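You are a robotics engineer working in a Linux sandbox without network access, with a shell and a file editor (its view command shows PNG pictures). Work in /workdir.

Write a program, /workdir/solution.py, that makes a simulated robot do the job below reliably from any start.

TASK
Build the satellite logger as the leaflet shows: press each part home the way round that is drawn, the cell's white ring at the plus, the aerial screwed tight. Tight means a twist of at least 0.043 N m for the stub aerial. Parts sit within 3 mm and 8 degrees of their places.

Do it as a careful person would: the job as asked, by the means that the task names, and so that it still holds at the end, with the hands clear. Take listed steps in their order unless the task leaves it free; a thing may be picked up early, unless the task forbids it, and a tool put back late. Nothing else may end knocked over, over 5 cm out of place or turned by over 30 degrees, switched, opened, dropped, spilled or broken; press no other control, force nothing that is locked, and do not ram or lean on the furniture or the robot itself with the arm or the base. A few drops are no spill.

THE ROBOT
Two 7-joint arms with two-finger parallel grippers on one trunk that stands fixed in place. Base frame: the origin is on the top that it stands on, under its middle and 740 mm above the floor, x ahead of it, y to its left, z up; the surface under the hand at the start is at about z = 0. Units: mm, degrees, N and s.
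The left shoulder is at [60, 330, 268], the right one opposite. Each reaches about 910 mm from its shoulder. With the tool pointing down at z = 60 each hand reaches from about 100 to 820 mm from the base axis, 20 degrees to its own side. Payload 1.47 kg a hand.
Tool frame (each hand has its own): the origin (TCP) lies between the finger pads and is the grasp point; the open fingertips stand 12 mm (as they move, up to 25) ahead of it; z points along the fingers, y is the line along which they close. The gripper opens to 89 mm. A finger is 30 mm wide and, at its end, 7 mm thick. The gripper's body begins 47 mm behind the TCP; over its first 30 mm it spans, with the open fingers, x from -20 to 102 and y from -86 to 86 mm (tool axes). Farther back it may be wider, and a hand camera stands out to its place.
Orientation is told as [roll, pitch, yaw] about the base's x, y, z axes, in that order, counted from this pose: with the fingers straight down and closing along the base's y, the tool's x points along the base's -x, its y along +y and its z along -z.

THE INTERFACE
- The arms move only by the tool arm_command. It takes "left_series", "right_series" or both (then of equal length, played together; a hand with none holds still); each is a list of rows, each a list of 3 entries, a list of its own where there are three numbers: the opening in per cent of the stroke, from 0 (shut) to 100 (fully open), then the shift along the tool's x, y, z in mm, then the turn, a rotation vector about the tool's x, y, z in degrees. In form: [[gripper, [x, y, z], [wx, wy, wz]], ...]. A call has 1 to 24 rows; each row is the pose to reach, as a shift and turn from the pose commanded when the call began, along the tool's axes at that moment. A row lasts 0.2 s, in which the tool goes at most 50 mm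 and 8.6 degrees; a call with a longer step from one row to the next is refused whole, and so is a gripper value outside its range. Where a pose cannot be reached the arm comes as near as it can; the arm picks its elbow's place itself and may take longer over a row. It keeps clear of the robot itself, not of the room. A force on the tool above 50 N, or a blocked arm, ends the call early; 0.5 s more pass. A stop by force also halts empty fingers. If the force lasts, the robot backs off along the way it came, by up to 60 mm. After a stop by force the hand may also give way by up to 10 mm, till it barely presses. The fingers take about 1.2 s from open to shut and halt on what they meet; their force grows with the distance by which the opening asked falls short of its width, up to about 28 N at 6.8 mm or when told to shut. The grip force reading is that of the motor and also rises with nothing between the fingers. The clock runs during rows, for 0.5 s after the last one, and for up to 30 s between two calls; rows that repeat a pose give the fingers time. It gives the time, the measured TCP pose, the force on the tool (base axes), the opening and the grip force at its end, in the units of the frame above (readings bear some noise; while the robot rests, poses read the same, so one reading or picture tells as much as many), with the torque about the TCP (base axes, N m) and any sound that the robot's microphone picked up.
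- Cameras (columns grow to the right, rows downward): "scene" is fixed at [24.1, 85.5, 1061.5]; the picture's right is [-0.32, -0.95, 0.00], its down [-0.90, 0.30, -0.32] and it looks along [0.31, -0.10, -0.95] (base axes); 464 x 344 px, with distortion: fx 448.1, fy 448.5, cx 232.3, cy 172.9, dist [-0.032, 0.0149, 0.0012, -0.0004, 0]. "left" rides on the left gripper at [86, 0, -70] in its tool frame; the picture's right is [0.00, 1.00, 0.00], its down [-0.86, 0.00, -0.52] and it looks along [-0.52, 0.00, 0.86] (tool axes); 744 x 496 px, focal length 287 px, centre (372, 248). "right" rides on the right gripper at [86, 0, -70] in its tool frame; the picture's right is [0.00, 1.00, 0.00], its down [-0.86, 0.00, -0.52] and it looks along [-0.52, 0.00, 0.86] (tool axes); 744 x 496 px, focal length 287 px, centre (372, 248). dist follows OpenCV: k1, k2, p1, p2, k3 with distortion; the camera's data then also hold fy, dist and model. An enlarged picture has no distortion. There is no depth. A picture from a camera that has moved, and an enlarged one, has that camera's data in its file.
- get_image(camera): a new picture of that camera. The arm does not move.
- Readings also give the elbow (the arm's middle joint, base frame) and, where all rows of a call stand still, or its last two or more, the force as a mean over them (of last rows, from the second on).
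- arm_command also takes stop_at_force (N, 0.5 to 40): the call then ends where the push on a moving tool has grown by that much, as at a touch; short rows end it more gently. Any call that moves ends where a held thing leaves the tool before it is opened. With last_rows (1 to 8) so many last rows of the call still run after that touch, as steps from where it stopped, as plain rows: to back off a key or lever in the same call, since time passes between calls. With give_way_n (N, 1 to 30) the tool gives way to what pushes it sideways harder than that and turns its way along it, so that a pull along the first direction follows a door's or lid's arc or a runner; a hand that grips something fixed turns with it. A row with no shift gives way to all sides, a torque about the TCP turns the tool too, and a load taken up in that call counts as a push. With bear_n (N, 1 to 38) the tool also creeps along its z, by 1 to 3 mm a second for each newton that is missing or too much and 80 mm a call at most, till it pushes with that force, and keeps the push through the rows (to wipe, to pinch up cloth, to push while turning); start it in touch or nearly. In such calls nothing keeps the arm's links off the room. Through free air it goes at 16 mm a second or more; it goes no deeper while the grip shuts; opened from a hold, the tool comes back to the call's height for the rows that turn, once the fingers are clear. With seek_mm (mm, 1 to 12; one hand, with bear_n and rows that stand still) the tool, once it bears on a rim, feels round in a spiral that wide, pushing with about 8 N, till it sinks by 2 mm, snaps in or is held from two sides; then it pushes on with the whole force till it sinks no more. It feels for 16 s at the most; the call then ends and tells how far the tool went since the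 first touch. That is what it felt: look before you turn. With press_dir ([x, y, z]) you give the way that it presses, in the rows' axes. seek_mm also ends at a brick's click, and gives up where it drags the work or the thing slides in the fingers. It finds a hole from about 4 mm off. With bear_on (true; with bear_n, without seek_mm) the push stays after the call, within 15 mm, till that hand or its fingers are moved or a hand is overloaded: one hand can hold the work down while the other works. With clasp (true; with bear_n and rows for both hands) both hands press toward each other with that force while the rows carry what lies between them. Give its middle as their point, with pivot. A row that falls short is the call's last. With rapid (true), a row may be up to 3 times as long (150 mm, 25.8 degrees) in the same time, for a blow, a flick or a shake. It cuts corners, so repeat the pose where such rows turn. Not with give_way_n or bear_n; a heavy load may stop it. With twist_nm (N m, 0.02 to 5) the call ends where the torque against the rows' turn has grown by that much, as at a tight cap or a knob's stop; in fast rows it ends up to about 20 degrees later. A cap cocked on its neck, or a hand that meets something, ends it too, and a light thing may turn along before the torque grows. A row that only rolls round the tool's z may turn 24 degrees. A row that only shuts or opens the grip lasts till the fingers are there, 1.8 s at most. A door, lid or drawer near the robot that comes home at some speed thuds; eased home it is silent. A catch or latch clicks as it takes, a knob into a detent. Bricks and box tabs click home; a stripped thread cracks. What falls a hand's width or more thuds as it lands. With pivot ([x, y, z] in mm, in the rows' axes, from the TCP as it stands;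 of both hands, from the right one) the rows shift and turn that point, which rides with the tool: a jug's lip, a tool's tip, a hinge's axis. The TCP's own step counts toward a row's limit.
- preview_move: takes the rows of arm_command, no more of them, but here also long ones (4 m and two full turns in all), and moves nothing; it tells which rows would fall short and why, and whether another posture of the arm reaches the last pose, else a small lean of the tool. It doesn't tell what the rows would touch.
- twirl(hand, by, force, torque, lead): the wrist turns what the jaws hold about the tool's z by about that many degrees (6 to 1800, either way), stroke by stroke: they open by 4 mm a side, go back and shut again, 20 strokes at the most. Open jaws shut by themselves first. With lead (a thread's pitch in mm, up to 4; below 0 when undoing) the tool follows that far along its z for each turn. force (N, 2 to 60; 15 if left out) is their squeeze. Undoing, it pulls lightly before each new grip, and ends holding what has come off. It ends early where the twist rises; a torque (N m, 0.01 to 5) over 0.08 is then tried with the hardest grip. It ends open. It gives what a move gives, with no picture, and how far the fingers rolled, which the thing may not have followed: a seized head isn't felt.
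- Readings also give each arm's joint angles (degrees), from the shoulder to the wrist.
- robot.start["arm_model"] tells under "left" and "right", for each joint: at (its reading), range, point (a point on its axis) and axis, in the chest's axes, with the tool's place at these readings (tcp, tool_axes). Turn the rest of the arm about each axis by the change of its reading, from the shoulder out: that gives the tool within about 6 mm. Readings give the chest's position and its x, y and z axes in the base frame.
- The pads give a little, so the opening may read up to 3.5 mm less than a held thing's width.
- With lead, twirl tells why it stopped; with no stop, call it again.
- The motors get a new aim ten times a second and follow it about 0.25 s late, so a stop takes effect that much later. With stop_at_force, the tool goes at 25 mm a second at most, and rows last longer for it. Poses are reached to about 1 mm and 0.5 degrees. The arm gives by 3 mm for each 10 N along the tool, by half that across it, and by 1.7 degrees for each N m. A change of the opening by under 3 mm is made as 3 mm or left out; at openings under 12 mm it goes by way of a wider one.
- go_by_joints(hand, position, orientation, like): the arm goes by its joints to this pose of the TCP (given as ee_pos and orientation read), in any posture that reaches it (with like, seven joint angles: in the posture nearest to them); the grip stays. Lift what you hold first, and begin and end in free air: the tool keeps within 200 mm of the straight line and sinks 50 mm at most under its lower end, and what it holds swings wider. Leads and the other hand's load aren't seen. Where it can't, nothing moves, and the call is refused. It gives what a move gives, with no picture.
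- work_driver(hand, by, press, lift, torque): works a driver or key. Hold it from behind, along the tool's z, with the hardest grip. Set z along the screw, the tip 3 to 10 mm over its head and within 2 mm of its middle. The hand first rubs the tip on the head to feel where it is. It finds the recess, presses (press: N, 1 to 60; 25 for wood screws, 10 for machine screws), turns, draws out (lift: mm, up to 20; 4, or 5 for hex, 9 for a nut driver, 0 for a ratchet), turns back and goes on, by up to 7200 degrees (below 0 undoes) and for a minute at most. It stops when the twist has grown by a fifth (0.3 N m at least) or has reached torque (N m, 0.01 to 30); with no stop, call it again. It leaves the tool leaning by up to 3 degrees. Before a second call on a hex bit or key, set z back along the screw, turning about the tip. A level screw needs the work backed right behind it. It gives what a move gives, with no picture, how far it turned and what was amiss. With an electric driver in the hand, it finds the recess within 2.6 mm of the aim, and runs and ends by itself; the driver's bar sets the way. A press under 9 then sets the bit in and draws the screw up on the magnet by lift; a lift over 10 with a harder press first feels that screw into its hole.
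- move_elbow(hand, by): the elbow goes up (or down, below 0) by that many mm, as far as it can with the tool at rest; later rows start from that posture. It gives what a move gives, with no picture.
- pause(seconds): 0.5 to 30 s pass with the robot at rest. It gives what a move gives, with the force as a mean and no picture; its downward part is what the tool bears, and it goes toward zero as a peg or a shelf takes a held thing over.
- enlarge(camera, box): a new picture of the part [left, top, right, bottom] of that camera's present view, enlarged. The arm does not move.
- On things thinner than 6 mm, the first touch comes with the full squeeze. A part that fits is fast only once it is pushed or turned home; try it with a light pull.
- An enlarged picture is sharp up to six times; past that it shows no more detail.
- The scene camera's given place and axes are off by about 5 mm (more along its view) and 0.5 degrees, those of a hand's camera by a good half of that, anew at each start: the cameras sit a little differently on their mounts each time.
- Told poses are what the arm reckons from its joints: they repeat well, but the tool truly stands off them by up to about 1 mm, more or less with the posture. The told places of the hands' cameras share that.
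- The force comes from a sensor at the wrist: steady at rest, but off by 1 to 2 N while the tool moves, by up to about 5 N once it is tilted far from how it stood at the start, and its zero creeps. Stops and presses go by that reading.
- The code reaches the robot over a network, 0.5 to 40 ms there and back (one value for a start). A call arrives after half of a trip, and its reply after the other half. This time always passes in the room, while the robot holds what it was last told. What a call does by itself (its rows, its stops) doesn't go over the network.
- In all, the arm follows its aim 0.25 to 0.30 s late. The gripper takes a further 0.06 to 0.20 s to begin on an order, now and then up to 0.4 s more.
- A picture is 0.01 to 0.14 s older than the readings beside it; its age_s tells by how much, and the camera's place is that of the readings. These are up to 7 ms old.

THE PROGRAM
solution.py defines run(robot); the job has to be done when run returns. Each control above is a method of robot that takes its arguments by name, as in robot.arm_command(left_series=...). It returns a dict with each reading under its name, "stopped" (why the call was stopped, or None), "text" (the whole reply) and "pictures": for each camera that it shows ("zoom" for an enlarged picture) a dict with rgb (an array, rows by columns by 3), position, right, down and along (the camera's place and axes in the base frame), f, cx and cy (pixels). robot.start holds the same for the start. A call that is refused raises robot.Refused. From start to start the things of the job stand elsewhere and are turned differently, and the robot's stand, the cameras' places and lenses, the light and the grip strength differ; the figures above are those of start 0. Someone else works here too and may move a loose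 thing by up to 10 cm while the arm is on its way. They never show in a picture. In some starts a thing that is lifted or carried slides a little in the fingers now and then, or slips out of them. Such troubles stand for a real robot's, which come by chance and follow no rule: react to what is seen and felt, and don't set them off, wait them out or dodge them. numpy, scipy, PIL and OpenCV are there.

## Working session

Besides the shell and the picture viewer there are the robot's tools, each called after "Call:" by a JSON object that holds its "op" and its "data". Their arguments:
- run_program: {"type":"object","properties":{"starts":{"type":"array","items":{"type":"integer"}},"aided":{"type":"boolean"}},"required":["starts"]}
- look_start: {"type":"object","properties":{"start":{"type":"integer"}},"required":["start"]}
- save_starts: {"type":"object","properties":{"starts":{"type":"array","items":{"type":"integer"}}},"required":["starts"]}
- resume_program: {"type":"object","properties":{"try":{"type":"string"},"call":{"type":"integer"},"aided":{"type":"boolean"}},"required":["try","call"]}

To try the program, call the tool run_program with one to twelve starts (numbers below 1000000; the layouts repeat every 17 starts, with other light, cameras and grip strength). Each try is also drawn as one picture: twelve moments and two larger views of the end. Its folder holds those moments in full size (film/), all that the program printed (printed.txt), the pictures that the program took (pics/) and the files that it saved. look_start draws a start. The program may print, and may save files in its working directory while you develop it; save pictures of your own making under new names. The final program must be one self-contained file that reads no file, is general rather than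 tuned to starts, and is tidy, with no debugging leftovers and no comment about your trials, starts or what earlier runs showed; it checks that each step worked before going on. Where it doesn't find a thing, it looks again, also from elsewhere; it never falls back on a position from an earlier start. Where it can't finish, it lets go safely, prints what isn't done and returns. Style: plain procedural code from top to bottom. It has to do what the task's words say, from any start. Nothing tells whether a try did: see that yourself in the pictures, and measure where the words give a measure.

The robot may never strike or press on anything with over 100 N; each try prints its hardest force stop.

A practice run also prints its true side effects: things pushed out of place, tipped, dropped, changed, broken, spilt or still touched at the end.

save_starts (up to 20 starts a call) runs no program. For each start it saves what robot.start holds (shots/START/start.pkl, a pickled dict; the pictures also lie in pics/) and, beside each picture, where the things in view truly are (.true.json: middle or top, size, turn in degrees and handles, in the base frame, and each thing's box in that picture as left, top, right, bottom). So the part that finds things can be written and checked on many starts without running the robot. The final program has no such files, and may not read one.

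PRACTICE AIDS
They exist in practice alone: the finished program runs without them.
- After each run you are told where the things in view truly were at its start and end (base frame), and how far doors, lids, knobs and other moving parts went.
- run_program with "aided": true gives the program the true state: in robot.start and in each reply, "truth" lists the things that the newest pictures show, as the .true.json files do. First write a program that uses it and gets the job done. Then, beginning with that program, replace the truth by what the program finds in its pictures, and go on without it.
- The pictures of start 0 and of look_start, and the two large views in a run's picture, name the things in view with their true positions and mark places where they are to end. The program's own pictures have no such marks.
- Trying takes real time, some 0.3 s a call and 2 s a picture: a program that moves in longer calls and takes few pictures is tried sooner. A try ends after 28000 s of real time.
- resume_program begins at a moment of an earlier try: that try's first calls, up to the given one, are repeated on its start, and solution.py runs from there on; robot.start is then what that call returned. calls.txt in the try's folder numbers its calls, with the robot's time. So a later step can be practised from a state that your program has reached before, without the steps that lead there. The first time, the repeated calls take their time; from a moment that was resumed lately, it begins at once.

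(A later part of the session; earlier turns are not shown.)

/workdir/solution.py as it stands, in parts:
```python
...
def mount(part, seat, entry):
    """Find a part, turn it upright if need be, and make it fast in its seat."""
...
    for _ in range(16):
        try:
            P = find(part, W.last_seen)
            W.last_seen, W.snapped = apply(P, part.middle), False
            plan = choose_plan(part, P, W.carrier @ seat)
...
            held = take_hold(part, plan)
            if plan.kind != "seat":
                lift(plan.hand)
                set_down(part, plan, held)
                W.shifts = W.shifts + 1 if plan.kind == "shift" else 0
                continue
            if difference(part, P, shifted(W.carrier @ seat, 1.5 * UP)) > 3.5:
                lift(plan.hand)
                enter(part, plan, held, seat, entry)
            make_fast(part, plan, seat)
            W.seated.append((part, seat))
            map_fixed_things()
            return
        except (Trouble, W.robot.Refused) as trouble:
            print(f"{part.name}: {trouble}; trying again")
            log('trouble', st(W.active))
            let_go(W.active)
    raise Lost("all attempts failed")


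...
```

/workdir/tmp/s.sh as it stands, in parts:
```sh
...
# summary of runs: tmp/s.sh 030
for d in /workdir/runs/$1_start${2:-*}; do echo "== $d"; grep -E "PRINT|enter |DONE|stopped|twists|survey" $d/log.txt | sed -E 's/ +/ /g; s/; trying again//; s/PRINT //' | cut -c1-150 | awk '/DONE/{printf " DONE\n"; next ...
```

Call:
{"op": "run_program", "data": {"starts": [58,59,61,62,65], "aided": true}}

```text
start 58: the program ran to its end; ended at 1395 s after 964 calls; force stops 0; side effects: none; picture: runs/038_start58/film.png
truly, at the start (base frame, mm): carrier board middle [308.0, -168.0, 29.0], turned -90.0 degrees; logger controller middle [87.0, 147.0, 6.0], turned -121.0 degrees; logger display middle [253.0, 77.0, 18.0], turned -90.0 degrees; satellite receiver middle [229.0, 169.0, 16.0], turned 60.0 degrees; motion sensor middle [333.0, 7.0, 18.0], turned -90.0 degrees; memory module middle [379.0, 90.0, 14.0], turned -136.0 degrees; radio module middle [352.0, 199.0, 15.0], turned 99.0 degrees; charging module middle [286.0, -546.0, 14.0], turned -56.0 degrees; menu encoder middle [329.0, -516.0, 16.0], turned 136.0 degrees; screw terminal middle [445.0, -248.0, 15.0], turned 171.0 degrees; screw terminal middle [147.0, -392.0, 7.0], turned 155.0 degrees; menu knob middle [190.0, -234.0, 8.0], turned 24.0 degrees; stub aerial middle [323.0, -483.0, 36.0], turned -90.0 degrees; logger cell middle [425.0, -450.0, 17.0], turned 112.0 degrees; leaflet middle [602.0, -115.0, 133.0], turned -89.0 degrees; logger work board middle [338.0, -168.0, 9.0], turned -90.0 degrees
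truly, at the end (base frame, mm): carrier board middle [308.0, -168.0, 29.0], turned -90.0 degrees; logger controller middle [335.0, -86.0, 40.0], turned -90.0 degrees; logger display middle [270.0, -146.0, 39.0], turned -90.0 degrees; satellite receiver middle [332.0, -138.0, 42.0], turned -90.0 degrees; motion sensor middle [322.0, -188.0, 39.0], turned -90.0 degrees; memory module middle [266.0, -86.0, 40.0], turned -90.0 degrees; radio module middle [316.0, -234.0, 40.0], turned -90.0 degrees; charging module middle [264.0, -250.0, 40.0], turned -90.0 degrees; menu encoder middle [268.0, -200.0, 49.0], turned -90.0 degrees; screw terminal middle [374.0, -102.0, 44.0], turned -90.0 degrees; screw terminal middle [374.0, -56.0, 44.0], turned -90.0 degrees; menu knob middle [268.0, -200.0, 62.0], turned 79.0 degrees; stub aerial middle [330.0, -272.0, 66.0], turned 180.0 degrees; logger cell middle [368.0, -210.0, 44.0], turned -90.0 degrees; logger work board middle [338.0, -168.0, 9.0], turned -90.0 degrees; leaflet middle [602.0, -115.0, 133.0], turned -89.0 degrees

start 59: the program ran to its end; ended at 1682 s after 1157 calls; force stops 0; side effects: none; picture: runs/038_start59/film.png
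truly, at the start (base frame, mm): carrier board middle [258.0, 82.0, 29.0], turned -90.0 degrees; logger controller middle [73.0, 153.0, 6.0], turned 173.0 degrees; logger display middle [203.0, 327.0, 18.0], turned -90.0 degrees; satellite receiver middle [238.0, 386.0, 16.0], turned 178.0 degrees; motion sensor middle [283.0, 257.0, 18.0], turned -90.0 degrees; radio module middle [303.0, 439.0, 15.0], turned 5.0 degrees; charging module middle [143.0, -257.0, 6.0], turned -105.0 degrees; menu encoder middle [254.0, -148.0, 16.0], turned 17.0 degrees; screw terminal middle [399.0, 119.0, 15.0], turned 107.0 degrees; screw terminal middle [261.0, -268.0, 15.0], turned 105.0 degrees; menu knob middle [157.0, -116.0, 16.0], turned -153.0 degrees; stub aerial middle [273.0, -233.0, 36.0], turned -90.0 degrees; logger cell middle [334.0, -191.0, 19.0], turned -109.0 degrees; leaflet middle [542.0, 99.0, 133.0], turned -90.0 degrees; logger work board middle [288.0, 82.0, 9.0], turned -90.0 degrees
truly, at the end (base frame, mm): carrier board middle [258.0, 82.0, 29.0], turned -90.0 degrees; logger controller middle [285.0, 164.0, 40.0], turned -90.0 degrees; logger display middle [220.0, 104.0, 40.0], turned -90.0 degrees; satellite receiver middle [283.0, 112.0, 43.0], turned -90.0 degrees; motion sensor middle [272.0, 62.0, 39.0], turned -90.0 degrees; memory module middle [216.0, 164.0, 40.0], turned -91.0 degrees; radio module middle [266.0, 16.0, 40.0], turned -90.0 degrees; charging module middle [214.0, 0.0, 40.0], turned -90.0 degrees; menu encoder middle [218.0, 50.0, 49.0], turned -90.0 degrees; screw terminal middle [324.0, 194.0, 44.0], turned -90.0 degrees; screw terminal middle [324.0, 148.0, 44.0], turned -89.0 degrees; menu knob middle [218.0, 50.0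, 62.0], turned 176.0 degrees; stub aerial middle [280.0, -22.0, 66.0], turned -149.0 degrees; logger cell middle [318.0, 40.0, 44.0], turned -90.0 degrees; logger work board middle [288.0, 82.0, 9.0], turned -90.0 degrees; leaflet middle [544.0, 99.0, 133.0], turned -90.0 degrees

start 61: the program ran to its end; ended at 1522 s after 1015 calls; force stops 1, the hardest at 54 N; side effects: none; picture: runs/038_start61/film.png
truly, at the start (base frame, mm): carrier board middle [308.0, -18.0, 29.0], turned -90.0 degrees; logger controller middle [186.0, 229.0, 6.0], turned 20.0 degrees; logger display middle [253.0, 227.0, 18.0], turned -90.0 degrees; satellite receiver middle [170.0, 4.0, 8.0], turned -24.0 degrees; motion sensor middle [333.0, 157.0, 18.0], turned -90.0 degrees; memory module middle [86.0, 57.0, 6.0], turned -163.0 degrees; radio module middle [302.0, 220.0, 15.0], turned -151.0 degrees; charging module middle [368.0, -243.0, 17.0], turned 171.0 degrees; menu encoder middle [268.0, -437.0, 16.0], turned 2.0 degrees; screw terminal middle [478.0, -140.0, 15.0], turned -49.0 degrees; screw terminal middle [380.0, -302.0, 15.0], turned -114.0 degrees; menu knob middle [93.0, -146.0, 8.0], turned 174.0 degrees; stub aerial middle [323.0, -333.0, 36.0], turned -90.0 degrees; logger cell middle [417.0, -311.0, 17.0], turned -103.0 degrees; logger work board middle [338.0, -18.0, 9.0], turned -90.0 degrees; leaflet middle [620.0, -32.0, 133.0], turned -88.0 degrees
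truly, at the end (base frame, mm): carrier board middle [308.0, -18.0, 29.0], turned -90.0 degrees; logger controller middle [335.0, 64.0, 40.0], turned -90.0 degrees; logger display middle [270.0, 4.0, 39.0], turned -89.0 degrees; satellite receiver middle [332.0, 12.0, 42.0], turned -89.0 degrees; motion sensor middle [322.0, -38.0, 39.0], turned -90.0 degrees; memory module middle [266.0, 64.0, 40.0], turned -91.0 degrees; radio module middle [316.0, -84.0, 40.0], turned -90.0 degrees; charging module middle [264.0, -100.0, 41.0], turned -90.0 degrees; menu encoder middle [268.0, -49.0, 49.0], turned -91.0 degrees; screw terminal middle [374.0, 48.0, 44.0], turned -90.0 degrees; screw terminal middle [374.0, 94.0, 44.0], turned -90.0 degrees; menu knob middle [268.0, -49.0, 62.0], turned 17.0 degrees; stub aerial middle [330.0, -122.0, 66.0], turned -150.0 degrees; logger cell middle [368.0, -60.0, 44.0], turned -90.0 degrees; logger work board middle [338.0, -18.0, 9.0], turned -90.0 degrees; leaflet middle [620.0, -32.0, 133.0], turned -88.0 degrees

start 62: the program ran to its end; ended at 1271 s after 897 calls; force stops 0; side effects: none; picture: runs/038_start62/film.png
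truly, at the start (base frame, mm): carrier board middle [317.0, -101.0, 29.0], turned 8.0 degrees; logger controller middle [285.0, 246.0, 14.0], turned 30.0 degrees; logger display middle [253.0, 177.0, 18.0], turned -90.0 degrees; satellite receiver middle [343.0, 281.0, 16.0], turned 53.0 degrees; motion sensor middle [333.0, 107.0, 18.0], turned -90.0 degrees; memory module middle [135.0, -55.0, 6.0], turned 63.0 degrees; radio module middle [282.0, 37.0, 15.0], turned 16.0 degrees; charging module middle [206.0, -335.0, 14.0], turned -30.0 degrees; menu encoder middle [243.0, -267.0, 16.0], turned -12.0 degrees; screw terminal middle [330.0, 27.0, 15.0], turned -30.0 degrees; screw terminal middle [368.0, -474.0, 9.0], turned -176.0 degrees; menu knob middle [285.0, -302.0, 16.0], turned -115.0 degrees; stub aerial middle [323.0, -383.0, 36.0], turned -90.0 degrees; logger cell middle [445.0, -358.0, 17.0], turned 6.0 degrees; leaflet middle [606.0, -55.0, 133.0], turned -88.0 degrees; logger work board middle [338.0, -68.0, 9.0], turned -90.0 degrees
truly, at the end (base frame, mm): carrier board middle [317.0, -101.0, 29.0], turned 8.0 degrees; logger controller middle [232.0, -86.0, 40.0], turned 8.0 degrees; logger display middle [301.0, -142.0, 39.0], turned 9.0 degrees; satellite receiver middle [284.0, -82.0, 42.0], turned 8.0 degrees; motion sensor middle [335.0, -85.0, 39.0], turned 8.0 degrees; memory module middle [242.0, -154.0, 40.0], turned 8.0 degrees; radio module middle [381.0, -84.0, 40.0], turned 8.0 degrees; charging module middle [405.0, -133.0, 40.0], turned 8.0 degrees; menu encoder middle [354.0, -136.0, 49.0], turned 9.0 degrees; screw terminal middle [197.0, -52.0, 44.0], turned 9.0 degrees; screw terminal middle [243.0, -45.0, 44.0],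 turned 8.0 degrees; menu knob middle [354.0, -136.0, 62.0], turned 170.0 degrees; stub aerial middle [417.0, -65.0, 66.0], turned -141.0 degrees; logger cell middle [350.0, -36.0, 44.0], turned 8.0 degrees; leaflet middle [606.0, -55.0, 133.0], turned -88.0 degrees; logger work board middle [338.0, -68.0, 9.0], turned -90.0 degrees

start 65: the program ran to its end; ended at 1439 s after 1007 calls; force stops 1, the hardest at 50 N; side effects: none; picture: runs/038_start65/film.png
truly, at the start (base frame, mm): carrier board middle [308.0, -168.0, 29.0], turned -90.0 degrees; logger controller middle [97.0, -112.0, 6.0], turned 111.0 degrees; logger display middle [253.0, 77.0, 18.0], turned -90.0 degrees; satellite receiver middle [168.0, -87.0, 8.0], turned -178.0 degrees; motion sensor middle [333.0, 7.0, 18.0], turned -90.0 degrees; memory module middle [281.0, 192.0, 14.0], turned 163.0 degrees; charging module middle [216.0, -450.0, 14.0], turned -79.0 degrees; menu encoder middle [203.0, -333.0, 15.0], turned 176.0 degrees; screw terminal middle [505.0, -218.0, 9.0], turned -90.0 degrees; screw terminal middle [369.0, -525.0, 15.0], turned -80.0 degrees; menu knob middle [224.0, -528.0, 16.0], turned -32.0 degrees; stub aerial middle [323.0, -483.0, 36.0], turned -90.0 degrees; logger cell middle [444.0, -425.0, 17.0], turned -136.0 degrees; blue work t-shirt middle [351.0, -677.0, 44.0], its own corners (two of the hem, then the upper outer ends) [[342.0, -583.0, 3.0], [370.0, -688.0, 2.0], [221.0, -596.0, 12.0], [410.0, -608.0, 1.0]], the middle of its top edge [318.0, -787.0, 5.0], 12% lying open; logger work board middle [338.0, -168.0, 9.0], turned -90.0 degrees; leaflet middle [608.0, -168.0, 133.0], turned -90.0 degrees
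truly, at the end (base frame, mm): carrier board middle [308.0, -168.0, 29.0], turned -90.0 degrees; logger controller middle [335.0, -86.0, 40.0], turned -90.0 degrees; logger display middle [270.0, -146.0, 39.0], turned -90.0 degrees; satellite receiver middle [332.0, -138.0, 42.0], turned -89.0 degrees; motion sensor middle [322.0, -188.0, 39.0], turned -90.0 degrees; memory module middle [266.0, -86.0, 40.0], turned -90.0 degrees; radio module middle [316.0, -234.0, 40.0], turned -90.0 degrees; charging module middle [264.0, -250.0, 40.0], turned -91.0 degrees; menu encoder middle [268.0, -200.0, 49.0], turned -91.0 degrees; screw terminal middle [374.0, -102.0, 44.0], turned -90.0 degrees; screw terminal middle [374.0, -56.0, 44.0], turned -90.0 degrees; menu knob middle [268.0, -200.0, 62.0], turned 84.0 degrees; stub aerial middle [330.0, -272.0, 66.0], turned -150.0 degrees; logger cell middle [368.0, -210.0, 44.0], turned -91.0 degrees; logger work board middle [338.0, -168.0, 9.0], turned -90.0 degrees; leaflet middle [608.0, -168.0, 133.0], turned -90.0 degrees
```

```bash
cd /workdir; cp solution.py tmp/sol_038.py; for s in 58 59 61 62 65; do echo "== $s"; grep -E "PRINT|stopped|twists|survey|REFUSED|reach|memory [0-9]" runs/038_start$s/log.txt | sed -E 's/ +/ /g; s/; trying again//; s/PRINT //' | cut -c1-170; grep -E "enter " runs/038_start$s/log.txt | awk '{printf "%s:%s/%s%s ", substr($4,1,2), $(NF-3), $(NF-1), substr($NF,1,1)} END{print ""}'; grep -E "inspect" runs/038_start$s/log.txt | sed -E 's/.*inspect (..).*share ([0-9.]+) ([-0-9.]+).*/\1:\2,\3/' | tr '\n' ' '; echo; grep -E " gap " runs/038_start$s/log.txt | sed -E 's/.*gap \[ *[-0-9.]+ +[-0-9.]+ +([-0-9.]+).*\] (.*)/\1,\2/' | tr '\n' ' '; echo; done
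```

```text
== 58
[37 58] survey [ 338.22 -166.64 -0. ] [ 309.47 -167.44 31.49] [ 505.15 -106.46 0. ]
[345 482] REFUSED go_by_joints it found no way there; nothing moved {'position': array([367., 33., 130.]), 'like': array([ 58., 1., -0., 144., 78., 1., -80.])} [ 67.7 17.
[932 1289] ! arm_command stopped in row 3 (right hand): the force on the tool changed by as much as was asked; the commanded pose now l 
[958 1389] twists [0. 0. 0.04 0.06 0.06 0.13]
[961 1392] memory 560 cpu 267.73 2
te:-6.66/-1.11T te:-1.39/4.08F te:-1.6/3.88F te:-0.27/5.87F te:-1.53/5.26F te:0.95/7.7F te:-0.53/0.44T ce:-3.34/-0.01T re:-0.28/0.73T co:-0.81/0.1T ra:-0.45/-0.93T se:-1.51/-0.77T di:-0.91/-1.13T me:-0.17/3.07F ch:0.82/0.12T en:0.49/0.4T kn:-0.24/-1.55T ae:-4.93/2.5F 
te:0.74,0.91 te:0.84,0.96 te:0.82,0.89 te:0.45,0.3 te:0.78,0.98 te:0.91,0.87 ce:0.83,0.92 re:0.77,0.9 re:0.67,0.9 co:0.79,0.56 co:0.68,0.83 ra:0.87,0.88 se:0.79,0.79 di:0.73,0.61 me:0.79,0.87 ch:0.68,0.48 ch:0.74,0.42 en:0.79,0.86 en:0.79,0.85 en:0.81,0.69 kn:0.65,0.39 kn:0.72,0.38 ae:0.74,0.72 
0.1,0.75 0.2,0.81 -0.1,0.79 0.8,0.6 0.1,0.83 -0.,0.82 0.2,0.74 0.4,0.76 -0.2,0.81 0.2,0.73 0.5,0.85 -0.3,0.81 0.3,0.35 
== 59
[43 68] survey [286.08 81.47 -0. ] [258.42 81.52 31.48] [441.14 101.06 0. ]
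[416 587] receiver: it no longer lies where it was
[447 623] survey [285.48 81.94 -0. ] [259.64 81.05 31.5 ] [442.49 101.81 0.01]
[841 1179] REFUSED go_by_joints it found no way there; nothing moved {'position': array([ 156., -261., 130.]), 'like': array([ 67., 56., 0., 54., 35., 99., -132.])} [ 8.8
[842 1181] REFUSED go_by_joints it found no way there; nothing moved {'position': array([ 156., -261., 130.]), 'like': array([ 67., 56., 0., 54., 35., 99., -132.])} [ 36.
[843 1182] REFUSED go_by_joints it found no way there; nothing moved {'position': array([ 156., -261., 130.]), 'like': array([ 67., 56., 0., 54., 35., 99., -132.])} [ 50.
[843 1182] charger: the arm found no clear way
[868 1226] ! arm_command None left hand out of reach, approached as far as the arm can: row 1 (row 1: the arm would meet the other arm; short by 9.0 mm and 0.0 degrees)
[868 1226] REFUSED go_by_joints it found no way there; nothing moved {'position': array([371., -85., 220.]), 'like': array([ 62., -5., -0., 144., 51., -6., -46.])} [ 61.8
[1148 1676] twists [0. 0. 0.13 0.18]
[1151 1678] memory 550 cpu 335.68 2
te:-5.58/-0.16T te:-1.03/4.58F te:-1.62/4.28F te:-0.68/4.87F te:-1.72/-0.42T ce:-2.78/0.35T re:1.09/3.18F co:-1.15/-0.15T ra:0.78/3.11F se:-1.15/-0.15T di:-0.78/0.94T me:-0.5/2.91F ch:-0.63/0.38T en:-0.34/0.19T kn:-8.4/-1.59T ae:-4.52/2.77F 
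te:0.43,0.15 te:0.77,0.91 te:0.81,0.94 te:0.84,0.91 te:0.42,-0.06 te:0.44,-0.02 te:0.76,0.86 te:0.77,0.92 te:0.83,0.85 ce:0.83,0.9 re:0.6,0.91 re:0.64,0.89 re:0.46,-0.01 re:0.67,0.9 co:0.72,0.49 co:0.61,0.81 ra:0.82,0.92 se:0.73,0.8 di:0.73,0.63 di:0.71,0.73 me:0.79,0.79 me:0.84,0.84 ch:0.71,0.29 ch:0.7,0.26 ch:0.66,0.52 en:0.77,0.72 en:0.82,0.63 en:0.76,0.63 kn:0.6,0.35 kn:0.71,0.37 ae:0.73,0.54 
0.2,0.73 0.3,0.75 0.3,0.83 1.2,0.58 0.4,0.76 0.3,0.79 0.2,0.69 0.6,0.64 0.8,0.82 0.5,0.66 0.5,0.8 -0.7,0.86 0.2,0.73 
== 61
[40 62] survey [338.12 -18.12 -0. ] [308.74 -18.33 31.51] [523.12 -18.22 0. ]
[351 518] ! arm_command stopped in row 3 (left hand): the force on the tool changed by as much as was asked; the commanded pose now li 
[351 518] controller: the fingers met something
[371 551] ! arm_command stopped in row 3 (left hand): the held thing left the tool; the commanded pose is now the measured one 
[371 551] controller: it did not come up
[637 929] ! arm_command stopped in row 1 (left hand): the force on the tool passed its limit at 54 N (the readings are from after the 
[637 929] memory: the hand did not get to its place
[642 938] ! arm_command stopped in row 14 (left hand): the force on the tool changed by as much as was asked; the commanded pose now l 
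[1010 1516] twists [0. 0. 0.03 0.15]
[1013 1518] memory 544 cpu 281.64 2
te:-1.4/-0.13T te:-1.1/-0.05T ce:-3.69/0.09T re:0.73/3.55F co:-0.78/0.17T ra:-0.28/-0.34T se:-0.98/-0.33T di:0.25/6.8F di:-1.33/-0.45T me:-0.74/5.34F me:1.2/3.51F ch:-1.22/0.19T en:-0.13/3.13F kn:0.37/-4.09F ae:-4.42/2.87F 
te:0.75,0.94 te:0.75,0.95 te:0.81,0.87 te:0.76,0.98 te:0.88,0.88 ce:0.76,0.87 re:0.32,-0.1 re:0.15,0.01 re:0.67,0.23 co:0.71,0.52 co:0.67,0.6 co:0.53,0.43 co:0.7,0.71 co:0.64,0.84 ra:0.75,0.86 se:0.73,0.8 di:0.74,0.69 me:0.84,0.85 me:0.79,0.89 ch:0.65,0.54 ch:0.68,0.6 en:0.77,0.51 en:0.77,0.82 kn:0.68,0.34 kn:0.69,0.39 ae:0.75,0.69 
0.3,0.72 0.2,0.76 -0.2,0.82 0.7,0.61 0.5,0.77 0.3,0.91 0.2,0.73 0.4,0.56 0.3,0.86 1.,0.69 1.5,0.83 -1.2,0.77 0.4,0.61 
== 62
[38 59] survey [337.36 -67.26 -0. ] [ 317.27 -100.11 31.5 ] [508.36 -67.02 -0. ]
[193 268] ! arm_command stopped in row 3 (right hand): the force on the tool changed by as much as was asked; the commanded pose now l 
[193 268] terminal: the arm found no clear way
[892 1266] twists [0. 0. 0.05 0.17]
[895 1267] memory 543 cpu 249.89 2
te:-0.66/4.48F te:-0.39/6.17F te:-0.18/5.95F te:0.07/6.88F te:0.35/6.68F te:-5.72/0.43T te:-1.45/0.03T ce:-4.24/-0.0T re:1.19/0.8T co:0.63/0.54T ra:-0.11/-0.07T se:-0.49/-0.34T di:-0.52/-0.2T me:0.93/0.64T ch:-0.4/0.72T en:3.06/9.77F en:0.1/-0.58T kn:-0.3/8.83F kn:-0.55/6.95F kn:1.09/10.09F kn:-9.95/-4.46T ae:-4.66/2.75F 
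te:0.78,0.91 te:0.78,0.83 te:0.66,0.89 te:0.62,0.9 te:0.71,0.84 te:0.86,0.87 ce:0.77,0.85 re:0.72,0.92 co:0.65,0.82 ra:0.78,0.87 se:0.75,0.77 di:0.71,0.68 me:0.82,0.49 ch:0.75,0.37 ch:0.66,0.68 en:0.77,0.61 en:0.76,0.69 kn:0.55,0.35 ae:0.74,0.56 
0.4,0.77 0.1,0.69 0.4,0.85 1.2,0.62 1.2,0.74 0.6,0.82 0.5,0.72 1.5,0.56 0.6,0.84 0.6,0.72 0.7,0.79 -0.3,0.89 0.3,0.64 
== 65
[39 62] survey [ 338.83 -168.14 -0. ] [ 309.39 -168.31 31.51] [ 511.83 -168.25 0.01]
[715 972] ! arm_command stopped in row 1 (right hand): the force on the tool passed its limit at 50 N (the readings are from after the 
[800 1100] REFUSED go_by_joints it found no way there; nothing moved {'position': array([ 415., -293., 148.]), 'like': array([ 6., -15., 0., 147., 0., 48., -114.])} [-44.
[1001 1432] twists [0. 0. 0.04 0.07 0.19]
[1004 1434] memory 593 cpu 264.49 2
te:-1.08/5.58F te:0.12/6.95F te:0.44/3.24F te:-1.36/4.52F te:-1.48/3.21F ce:-3.79/0.53T re:-0.99/-0.06T co:-1.38/-0.22T ra:0.62/2.94F se:-1.19/-0.78T di:-0.94/0.04T me:-0.08/2.63F ch:-0.58/-0.15T en:-0.02/-0.3T kn:-7.78/-0.54T ae:-1.3/5.31F ae:0.31/3.9F 
te:0.81,0.96 te:0.83,0.92 te:0.89,0.92 te:0.71,0.81 te:0.73,0.91 te:0.88,0.9 ce:0.78,0.87 re:0.66,0.2 co:0.68,0.6 co:0.65,0.82 ra:0.93,0.4 ra:0.89,0.94 se:0.79,0.83 di:0.75,0.69 me:0.79,0.86 ch:0.77,0.55 ch:0.78,0.52 en:0.83,0.85 en:0.85,0.81 en:0.81,0.63 kn:0.75,0.37 ae:0.74,0.7 
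0.1,0.82 0.1,0.81 -0.1,0.8 1.,0.62 0.6,0.8 0.2,0.79 -0.2,0.71 0.1,0.85 -0.1,0.86 0.4,0.7 0.4,0.85 -0.3,0.81 -0.1,0.37 
```

```bash
cd /workdir && ls dev tmp | head -150 && wc -l dev/*.py solution.py && cat tmp/mk.py && cat tmp/s.sh
```

```text
dev:
base.py
carr.py
close.py
data.py
dbg.py
eye.py
find.py
grip.py
job.py
kin.py
leaf.py
models.py
mot.py
mot0.py
off.py
plan.py
res.py
set.py
sheet.py
t1.py
t10.py
t11.py
t12.py
t13.py
t14.py
t2.py
t3.py
t4.py
t5.py
t6.py
t7.py
t8.py
t9.py
vis.py
world.py

tmp:
a.png
a1.py
a2.py
a3.py
a4.py
a5.py
a6.py
a7.py
b.png
c.png
c1.pkl
c1.py
c2.pkl
c2.py
c3.py
c4.pkl
c4.py
cal.py
coll_rows.pkl
colours.pkl
f0.py
f1.py
f2.py
f3.py
f3_0.pkl
f3_1.pkl
f4.py
f5.py
f6.py
f7.py
f8.py
fits0.pkl
fits1.pkl
g1.py
g2.py
g3.py
g4.py
g5.py
g6.py
gains.pkl
h0.py
h1.py
h2.py
h3.py
h4.py
h5.py
h6.py
handeye.pkl
k.py
k1.py
k2.py
k3.py
k4.py
k5.py
lc.py
m1.py
mk.py
mk7.py
o.png
o0.txt
o1.txt
p0.py
p1.py
p2.py
p3.py
p4.py
p5.py
p5_0.pkl
p5_1.pkl
par.sh
q1.py
q2.py
r0.py
r1.py
r2.py
r3.py
r4.py
r5.py
r6.py
s.sh
s0.py
sc0.png
sc1.png
scenes0.pkl
scenes1.pkl
sol_038.py
w0.py
w1.py
w2.py
w3.py
w4.py
x.py
    42 dev/base.py
    19 dev/carr.py
    18 dev/close.py
     7 dev/data.py
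    39 dev/dbg.py
   197 dev/eye.py
   141 dev/find.py
    17 dev/grip.py
   259 dev/job.py
   124 dev/kin.py
    17 dev/leaf.py
   105 dev/models.py
   205 dev/mot.py
    61 dev/mot0.py
    67 dev/off.py
   199 dev/plan.py
    14 dev/res.py
    21 dev/set.py
    34 dev/sheet.py
    28 dev/t1.py
    26 dev/t10.py
    11 dev/t11.py
    37 dev/t12.py
    38 dev/t13.py
    23 dev/t14.py
    28 dev/t2.py
    11 dev/t3.py
    44 dev/t4.py
    24 dev/t5.py
    40 dev/t6.py
    49 dev/t7.py
   132 dev/t8.py
    16 dev/t9.py
   335 dev/vis.py
   109 dev/world.py
  1713 solution.py
  4250 total
import sys, pickle, numpy as np
args=sys.argv[1:]; state=''
if args and args[0].startswith('runs/'):
    name,_,done=args.pop(0).partition(':')
    st=pickle.load(open(f'/workdir/{name}/dump.pkl','rb'))[0]; st.pop('loose'); st.pop('seated',0); st.pop('parked',0)
    np.set_printoptions(precision=6,threshold=100000)
    state='\narray=np.array\nSTATE='+repr(st)+f'\nDONE={done or 0}\n'
names=['kin','vis','models','world','mot','plan','eye']+args
open('/workdir/solution.py','w').write(''.join(open(f'/workdir/dev/{n}.py').read() for n in names)+state)
#!/bin/bash
# summary of runs: tmp/s.sh 030
for d in /workdir/runs/$1_start${2:-*}; do echo "== $d"; grep -E "PRINT|enter |DONE|stopped|twists|survey" $d/log.txt | sed -E 's/ +/ /g; s/; trying again//; s/PRINT //' | cut -c1-150 | awk '/DONE/{printf " DONE\n"; next} {printf "%s | ", $0} END{print ""}'; done
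```

```bash
cd /workdir && cat dev/job.py
```

```text
# ---------------------------------------------------------------- handling a part

SLIDES = (0, 3, 6, -3)
SEARCH = ((0, 0), (0, 0), (1.3, 0), (-1.3, 0), (0, 1.3), (0, -1.3), (2.6, 0), (-2.6, 0), (0, 0))


def take_hold(part, plan):
    """Shut the fingers on the part as planned; gives its pose in the hand."""
    hand = plan.hand
    open_to(hand, plan.opening)
    travel(hand, plan.start @ plan.grasp @ frame([0, 0, -22]))
    view = look(hand, apply(plan.start, part.middle), 0.5 * part.size + 22)
    P, share = refine(part, plan.start, [view], (2, 2, 1.5, 1, 0.6), (1.5, 1.5, 0.5, 1, 1, 2), blockers=[(CUP, plan.start)] * (part.name == "aerial"))
    log('pre', sb(plan.start, P), share)
    if share < 0.38:
        raise Trouble("it no longer lies where it was")
    W.failed += [P @ plan.grasp, P @ plan.grasp @ FLIP]
    settle(hand, P @ plan.grasp @ frame([0, 0, -7]))
    move(hand, P @ plan.grasp, stride=3, stop_at_force=8)
    log('at', sb(P @ plan.grasp, tool(hand)), st(hand))
    if step_between(tool(hand), P @ plan.grasp)[2] > 2:
        raise Trouble("the fingers met something")
    open_to(hand, 0)
    log('shut', st(hand), plan.size)
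    if not (holds(hand) if plan.kind == "shift" else -3.5 < width(hand) - plan.size < 2):
        open_to(hand, plan.opening)
        raise Trouble("the fingers did not close on it")
    del W.failed[-2:]
    held = np.linalg.inv(tool(hand)) @ P
    held[1, 3] -= apply(held, part.grip.middle)[1]
    return held


def lift(hand):
    if shift(hand, 25 * UP, stride=10) or not holds(hand):
        raise Trouble("it did not come up")


def measure_held(hand, part, held, view, slides=(0,)):
    """The part's pose in the hand as the view shows it. One view shows depth badly, so only the given slides are tried."""
    slender, T, results = part.name == "aerial", tool(hand), []
    freedom = (2, 0.5, 0.05, 0.3, 0.3, 0.5) if slender else (2, 0.5, 0.05, 1.5, 1.5, 1.5)
    for aside, down, swing_by in product((0, -3, 3), slides, (0,) if slender else (0, -8, 8, -16, 16)):
        start = T @ frame([aside, 0, down]) @ about(apply(held, part.middle), turn("y", swing_by)) @ held
        P, share = refine(part, start, [view], (2.5, 2, 1.5, 1, 0.6, 0.6), freedom, T[:3, :3])
        results.append((share - 0.02 * abs(down) - 0.008 * abs(swing_by) - 0.01 * difference(part, P, T @ held), share, np.linalg.inv(T) @ P))
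    _, share, measured = max(results, key=lambda result: result[0])
    log('held', sb(np.eye(4), measured @ np.linalg.inv(held)), 'mid', apply(measured, part.middle) - apply(held, part.middle), share, 'plain', results[0][1])
    if not holds(hand) or share < (0.15 if slender else 0.3):
        raise Trouble("it is not in the hand as it should be")
    return measured


def lower_to_touch(hand, depth):
    """Lower the hand in small steps until what it holds rests on something."""
    zero = force(hand)
    for _ in range(int(depth / 0.8)):
        if shift(hand, -0.8 * UP) or (force(hand) - zero)[2] > 1.2:
            return


def set_down(part, plan, held):
    hand = plan.hand
    travel(hand, shifted(plan.goal @ np.linalg.inv(held), 16 * UP))
    if plan.kind == "turn":
        held = measure_held(hand, part, held, look(hand, apply(tool(hand) @ held, part.middle), 0.5 * part.size + 22), SLIDES)
    settle(hand, shifted(plan.goal @ np.linalg.inv(held), 2.5 * UP))
    lower_to_touch(hand, 7)
    log('down', sb(plan.goal, tool(hand) @ held), st(hand))
    W.last_seen = apply(tool(hand) @ held, part.middle)
    open_to(hand, 2 * np.abs(apply(held, part.hull)[:, 1]).max() + 8)
    move(hand, tool(hand) @ frame([0, 0, -25]))


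def press(hand, aim, limit, rim=np.inf):
    """Push straight down over a point, giving way sideways, until something snaps or the push has reached the limit (N).

    A hard stop above the height rim ends the push early. Gives the height of the first touch.
    """
    zero, asked, touch = force(hand), tool(hand)[:3, 3], None
    inward = unit(np.array([60, 330 * SIDE[hand]]) - aim[:2])
    for _ in range(24):
        load, here = force(hand) - zero, tool(hand)[:3, 3]
        touch = here[2] + load[2] / 30 if touch is None and load[2] > 2 else touch
        if W.snapped or load[2] > limit - 2 or here[2] < aim[2] - 4 or (load[2] > 12 and here[2] > max(rim, touch - 0.8)):
            break
        down = min(3.0 if touch is None else 2.2, (limit - load[2]) / 2.4)
        sideways = 0.6 * (aim[:2] - here[:2]) if touch is None else (load[:2] + down * inward) / 6
        stopped = command(hand, [np.r_[np.r_[sideways, -down] @ tool(hand)[:3, :3], 0, 0, 0]])["stopped"]
        asked = tool(hand)[:3, 3] if stopped else asked + np.r_[sideways, -down]
        log('  press', np.round(tool(hand)[:3, 3] - aim, 1), np.round(force(hand) - zero, 1))
        if stopped:
            break
    shift(hand, 0.85 * (tool(hand)[:3, 3] - asked), stride=6)
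    log('  eased', np.round(tool(hand)[:3, 3] - aim, 1), np.round(force(hand) - zero, 1))
    return touch


def gap_at_seat(hand, part, seat):
    """How far the part stands above its seat, as the hand's camera shows it; infinite if it is not in the seat."""
    goal = W.carrier @ seat
    view = look(hand, apply(goal, part.middle), 50)
    sight_carrier(view, [(part, goal), (part, shifted(goal, 5 * UP))])
    goal = W.carrier @ seat
    P, share = max((refine(part, shifted(goal, lift * UP), [view], (2, 1.5, 1, 0.6, 0.6), (0.4, 0.4, 4, 2, 2, 2)) for lift in (0, 2.5, 5, 7.5)),
                   key=lambda result: result[1])
    log('gap', sb(goal, P), share)
    return P[2, 3] - goal[2, 3] if share > (0.2 if part.name == "aerial" else 0.4) else np.inf


def enter(part, plan, held, seat, entry):
    """Bring the part over its seat and push it in, at least so far that it stays there.

    Where it stands up on the rim, that tells how far it reaches out of the hand; it is then aimed anew.
    """
    hand, local, slides = plan.hand, np.linalg.inv(W.carrier) @ plan.goal, SLIDES
    travel(hand, shifted(W.carrier @ local @ np.linalg.inv(held), (entry + 12) * UP))
    for offset in SEARCH:
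        view = look(hand, apply(W.carrier @ local, part.middle * (part.name != "aerial")) + 8 * UP, 50)
        held = measure_held(hand, part, held, view, slides)
        if not sight_carrier(view, [(part, tool(hand) @ held)]):
            survey()
            travel(hand, shifted(W.carrier @ local @ np.linalg.inv(held), (entry + 12) * UP))
            continue
        home = W.carrier @ local @ np.linalg.inv(held) @ frame([*offset, 0])
        settle(hand, shifted(home, (entry + 6) * UP))
        W.snapped = False
        touch = press(hand, home[:3, 3], 11 if part.name == "aerial" else 30, home[2, 3] + entry - 3)
        left, early = tool(hand)[2, 3] - home[2, 3], np.nan if touch is None else touch - home[2, 3] - entry
        log('enter', part.name, offset, 'early', early, 'left', left, W.snapped)
        if W.snapped or left < entry - 3.5 + np.clip(early, 0, 1):
            return
        if early > -2 and left > entry + early - 1:
            held, slides = frame([0, 0, early]) @ held, (0,)
        shift(hand, 12 * UP)
    raise Trouble("it would not go into its seat")


def screw_tight(hand):
    """Twirl the aerial down its thread, then turn on by degrees; tells whether the wrist felt well over the twist asked for."""
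    for _ in range(5):
        log('before twirl', joints(hand))
        stopped = call("twirl", hand=hand, by=720, force=15, torque=0.06, lead=0.7)["stopped"]
        W.opening[hand] = width(hand)
        log('twirl', st(hand), joints(hand))
        if stopped:
            zero, twists = np.array(W.readings[hand + "_wrist_torque"]), [0, 0]
            open_to(hand, 0)
            while len(twists) < 10 and np.mean(twists[-2:]) < 0.075:
                command(hand, [[0, 0, 0, 0, 0, np.radians(3)]])
                twists.append((zero - W.readings[hand + "_wrist_torque"]) @ tool(hand)[:3, 2])
            log('twists', np.array(twists))
            if np.mean(twists[-2:]) > 0.06:
                return True
    return False


def press_from_above(hand, part, seat):
    """Push the part home with the tips of the shut fingers."""
    goal = W.carrier @ seat
    T = frame([*goal[:2, 3], apply(goal, part.hull)[:, 2].max() + fingertip(0)], tool(hand)[:3, :3])
    move(hand, shifted(T, 22 * UP))
    open_to(hand, 0)
    settle(hand, shifted(T, 9 * UP))
    press(hand, T[:3, 3], 45)
    shift(hand, 15 * UP)
    open_to(hand, 45)


def make_fast(part, plan, seat):
    """Screw the part tight or push it home in its seat, let go of it, and see that it sits there."""
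    hand = plan.hand
    fast = screw_tight(hand) if part.name == "aerial" else W.snapped
    open_to(hand, plan.size + 6)
    W.last_seen = apply(W.carrier @ seat, part.middle)
    shift(hand, 22 * UP)
    if not fast and part.name != "aerial":
        press_from_above(hand, part, seat)
    gap = gap_at_seat(hand, part, seat)
    if not (fast and gap < 2.5 if part.name == "aerial" else W.snapped or gap < 1.2):
        raise Trouble("it does not sit home")


def let_go(hand):
    """Get the hand clear after a mishap; what it still holds is laid on a bare place."""
    if holds(hand):
        shift(hand, 25 * UP)
        for place, yaw in product(free_places(tool(hand)[:3, 3]), (0, 45, -45, 90, -90)):
            T = frame(place + 75 * UP, turn("z", yaw) @ tool(hand)[:3, :3])
            if strain(hand, T) + hand_cost(shifted(T, -40 * UP), width(hand) + 8) < 4:
                travel(hand, T)
                shift(hand, -65 * UP, stride=3, stop_at_force=6)
                break
    W.last_seen = tool(hand)[:3, 3] if W.opening[hand] == 0 else W.last_seen
    open_to(hand, max(W.opening[hand], width(hand) + 8))
    move(hand, tool(hand) @ frame([0, 0, -25]))


def withdraw(hand):
    """Take the hand well clear of the work."""
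    open_to(hand, max(W.opening[hand], width(hand) + 8))
    move(hand, hover(hand, tool(hand), 280))


def mount(part, seat, entry):
    """Find a part, turn it upright if need be, and make it fast in its seat."""
    W.last_seen, W.failed, W.looks, W.shifts, W.barred = None, [], [], 0, {hand: [] for hand in HANDS}
    for _ in range(16):
        try:
            P = find(part, W.last_seen)
            W.last_seen, W.snapped = apply(P, part.middle), False
            plan = choose_plan(part, P, W.carrier @ seat)
            log('plan', part.name, plan.hand, plan.kind, plan.cost, 'lean', angle_between((plan.start @ plan.grasp)[:3, 2], -UP), 'to tilt', tilt(plan.goal, seat), plan.goal[:3, 3])
            held = take_hold(part, plan)
            if plan.kind != "seat":
                lift(plan.hand)
                set_down(part, plan, held)
                W.shifts = W.shifts + 1 if plan.kind == "shift" else 0
                continue
            if difference(part, P, shifted(W.carrier @ seat, 1.5 * UP)) > 3.5:
                lift(plan.hand)
                enter(part, plan, held, seat, entry)
            make_fast(part, plan, seat)
            W.seated.append((part, seat))
            map_fixed_things()
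            return
        except (Trouble, W.robot.Refused) as trouble:
            print(f"{part.name}: {trouble}; trying again")
            log('trouble', st(W.active))
            let_go(W.active)
    raise Lost("all attempts failed")


def get_ready(robot):
    W.robot, W.readings, W.active, W.snapped = robot, dict(robot.start), "left", False
    W.opening, W.correction = {hand: 88.8 for hand in HANDS}, {hand: np.eye(4) for hand in HANDS}
    W.carrier, W.seated, W.calibrated, W.surveys, W.barred = None, [], [], 0, {hand: [] for hand in HANDS}
    scene = call("get_image", camera="scene")["pictures"]["scene"]
    W.mat = find_mat([make_view(scene, gain=white_balance([scene["rgb"]]))])
    W.leaflet, W.loose = W.mat @ frame([160, 0, 0]), np.zeros(CELLS, np.float32)
    map_fixed_things()
    W.parked = {hand: limbs(hand, posture(hand, parking_pose(hand))) for hand in HANDS}
    park("right")
    survey()


def run(robot):
    try:
        get_ready(robot)
        for name, seat, entry in STEPS[len(W.seated):]:
            mount(PARTS[name], seat, entry)
            log('DONE', name)
    except (Lost, Trouble, robot.Refused) as reason:
        print(f"Stopped: {reason}. Not done:", ", ".join(name for name, _, _ in STEPS[len(W.seated):]))
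    finally:
        dump()
    withdraw(W.active)
```

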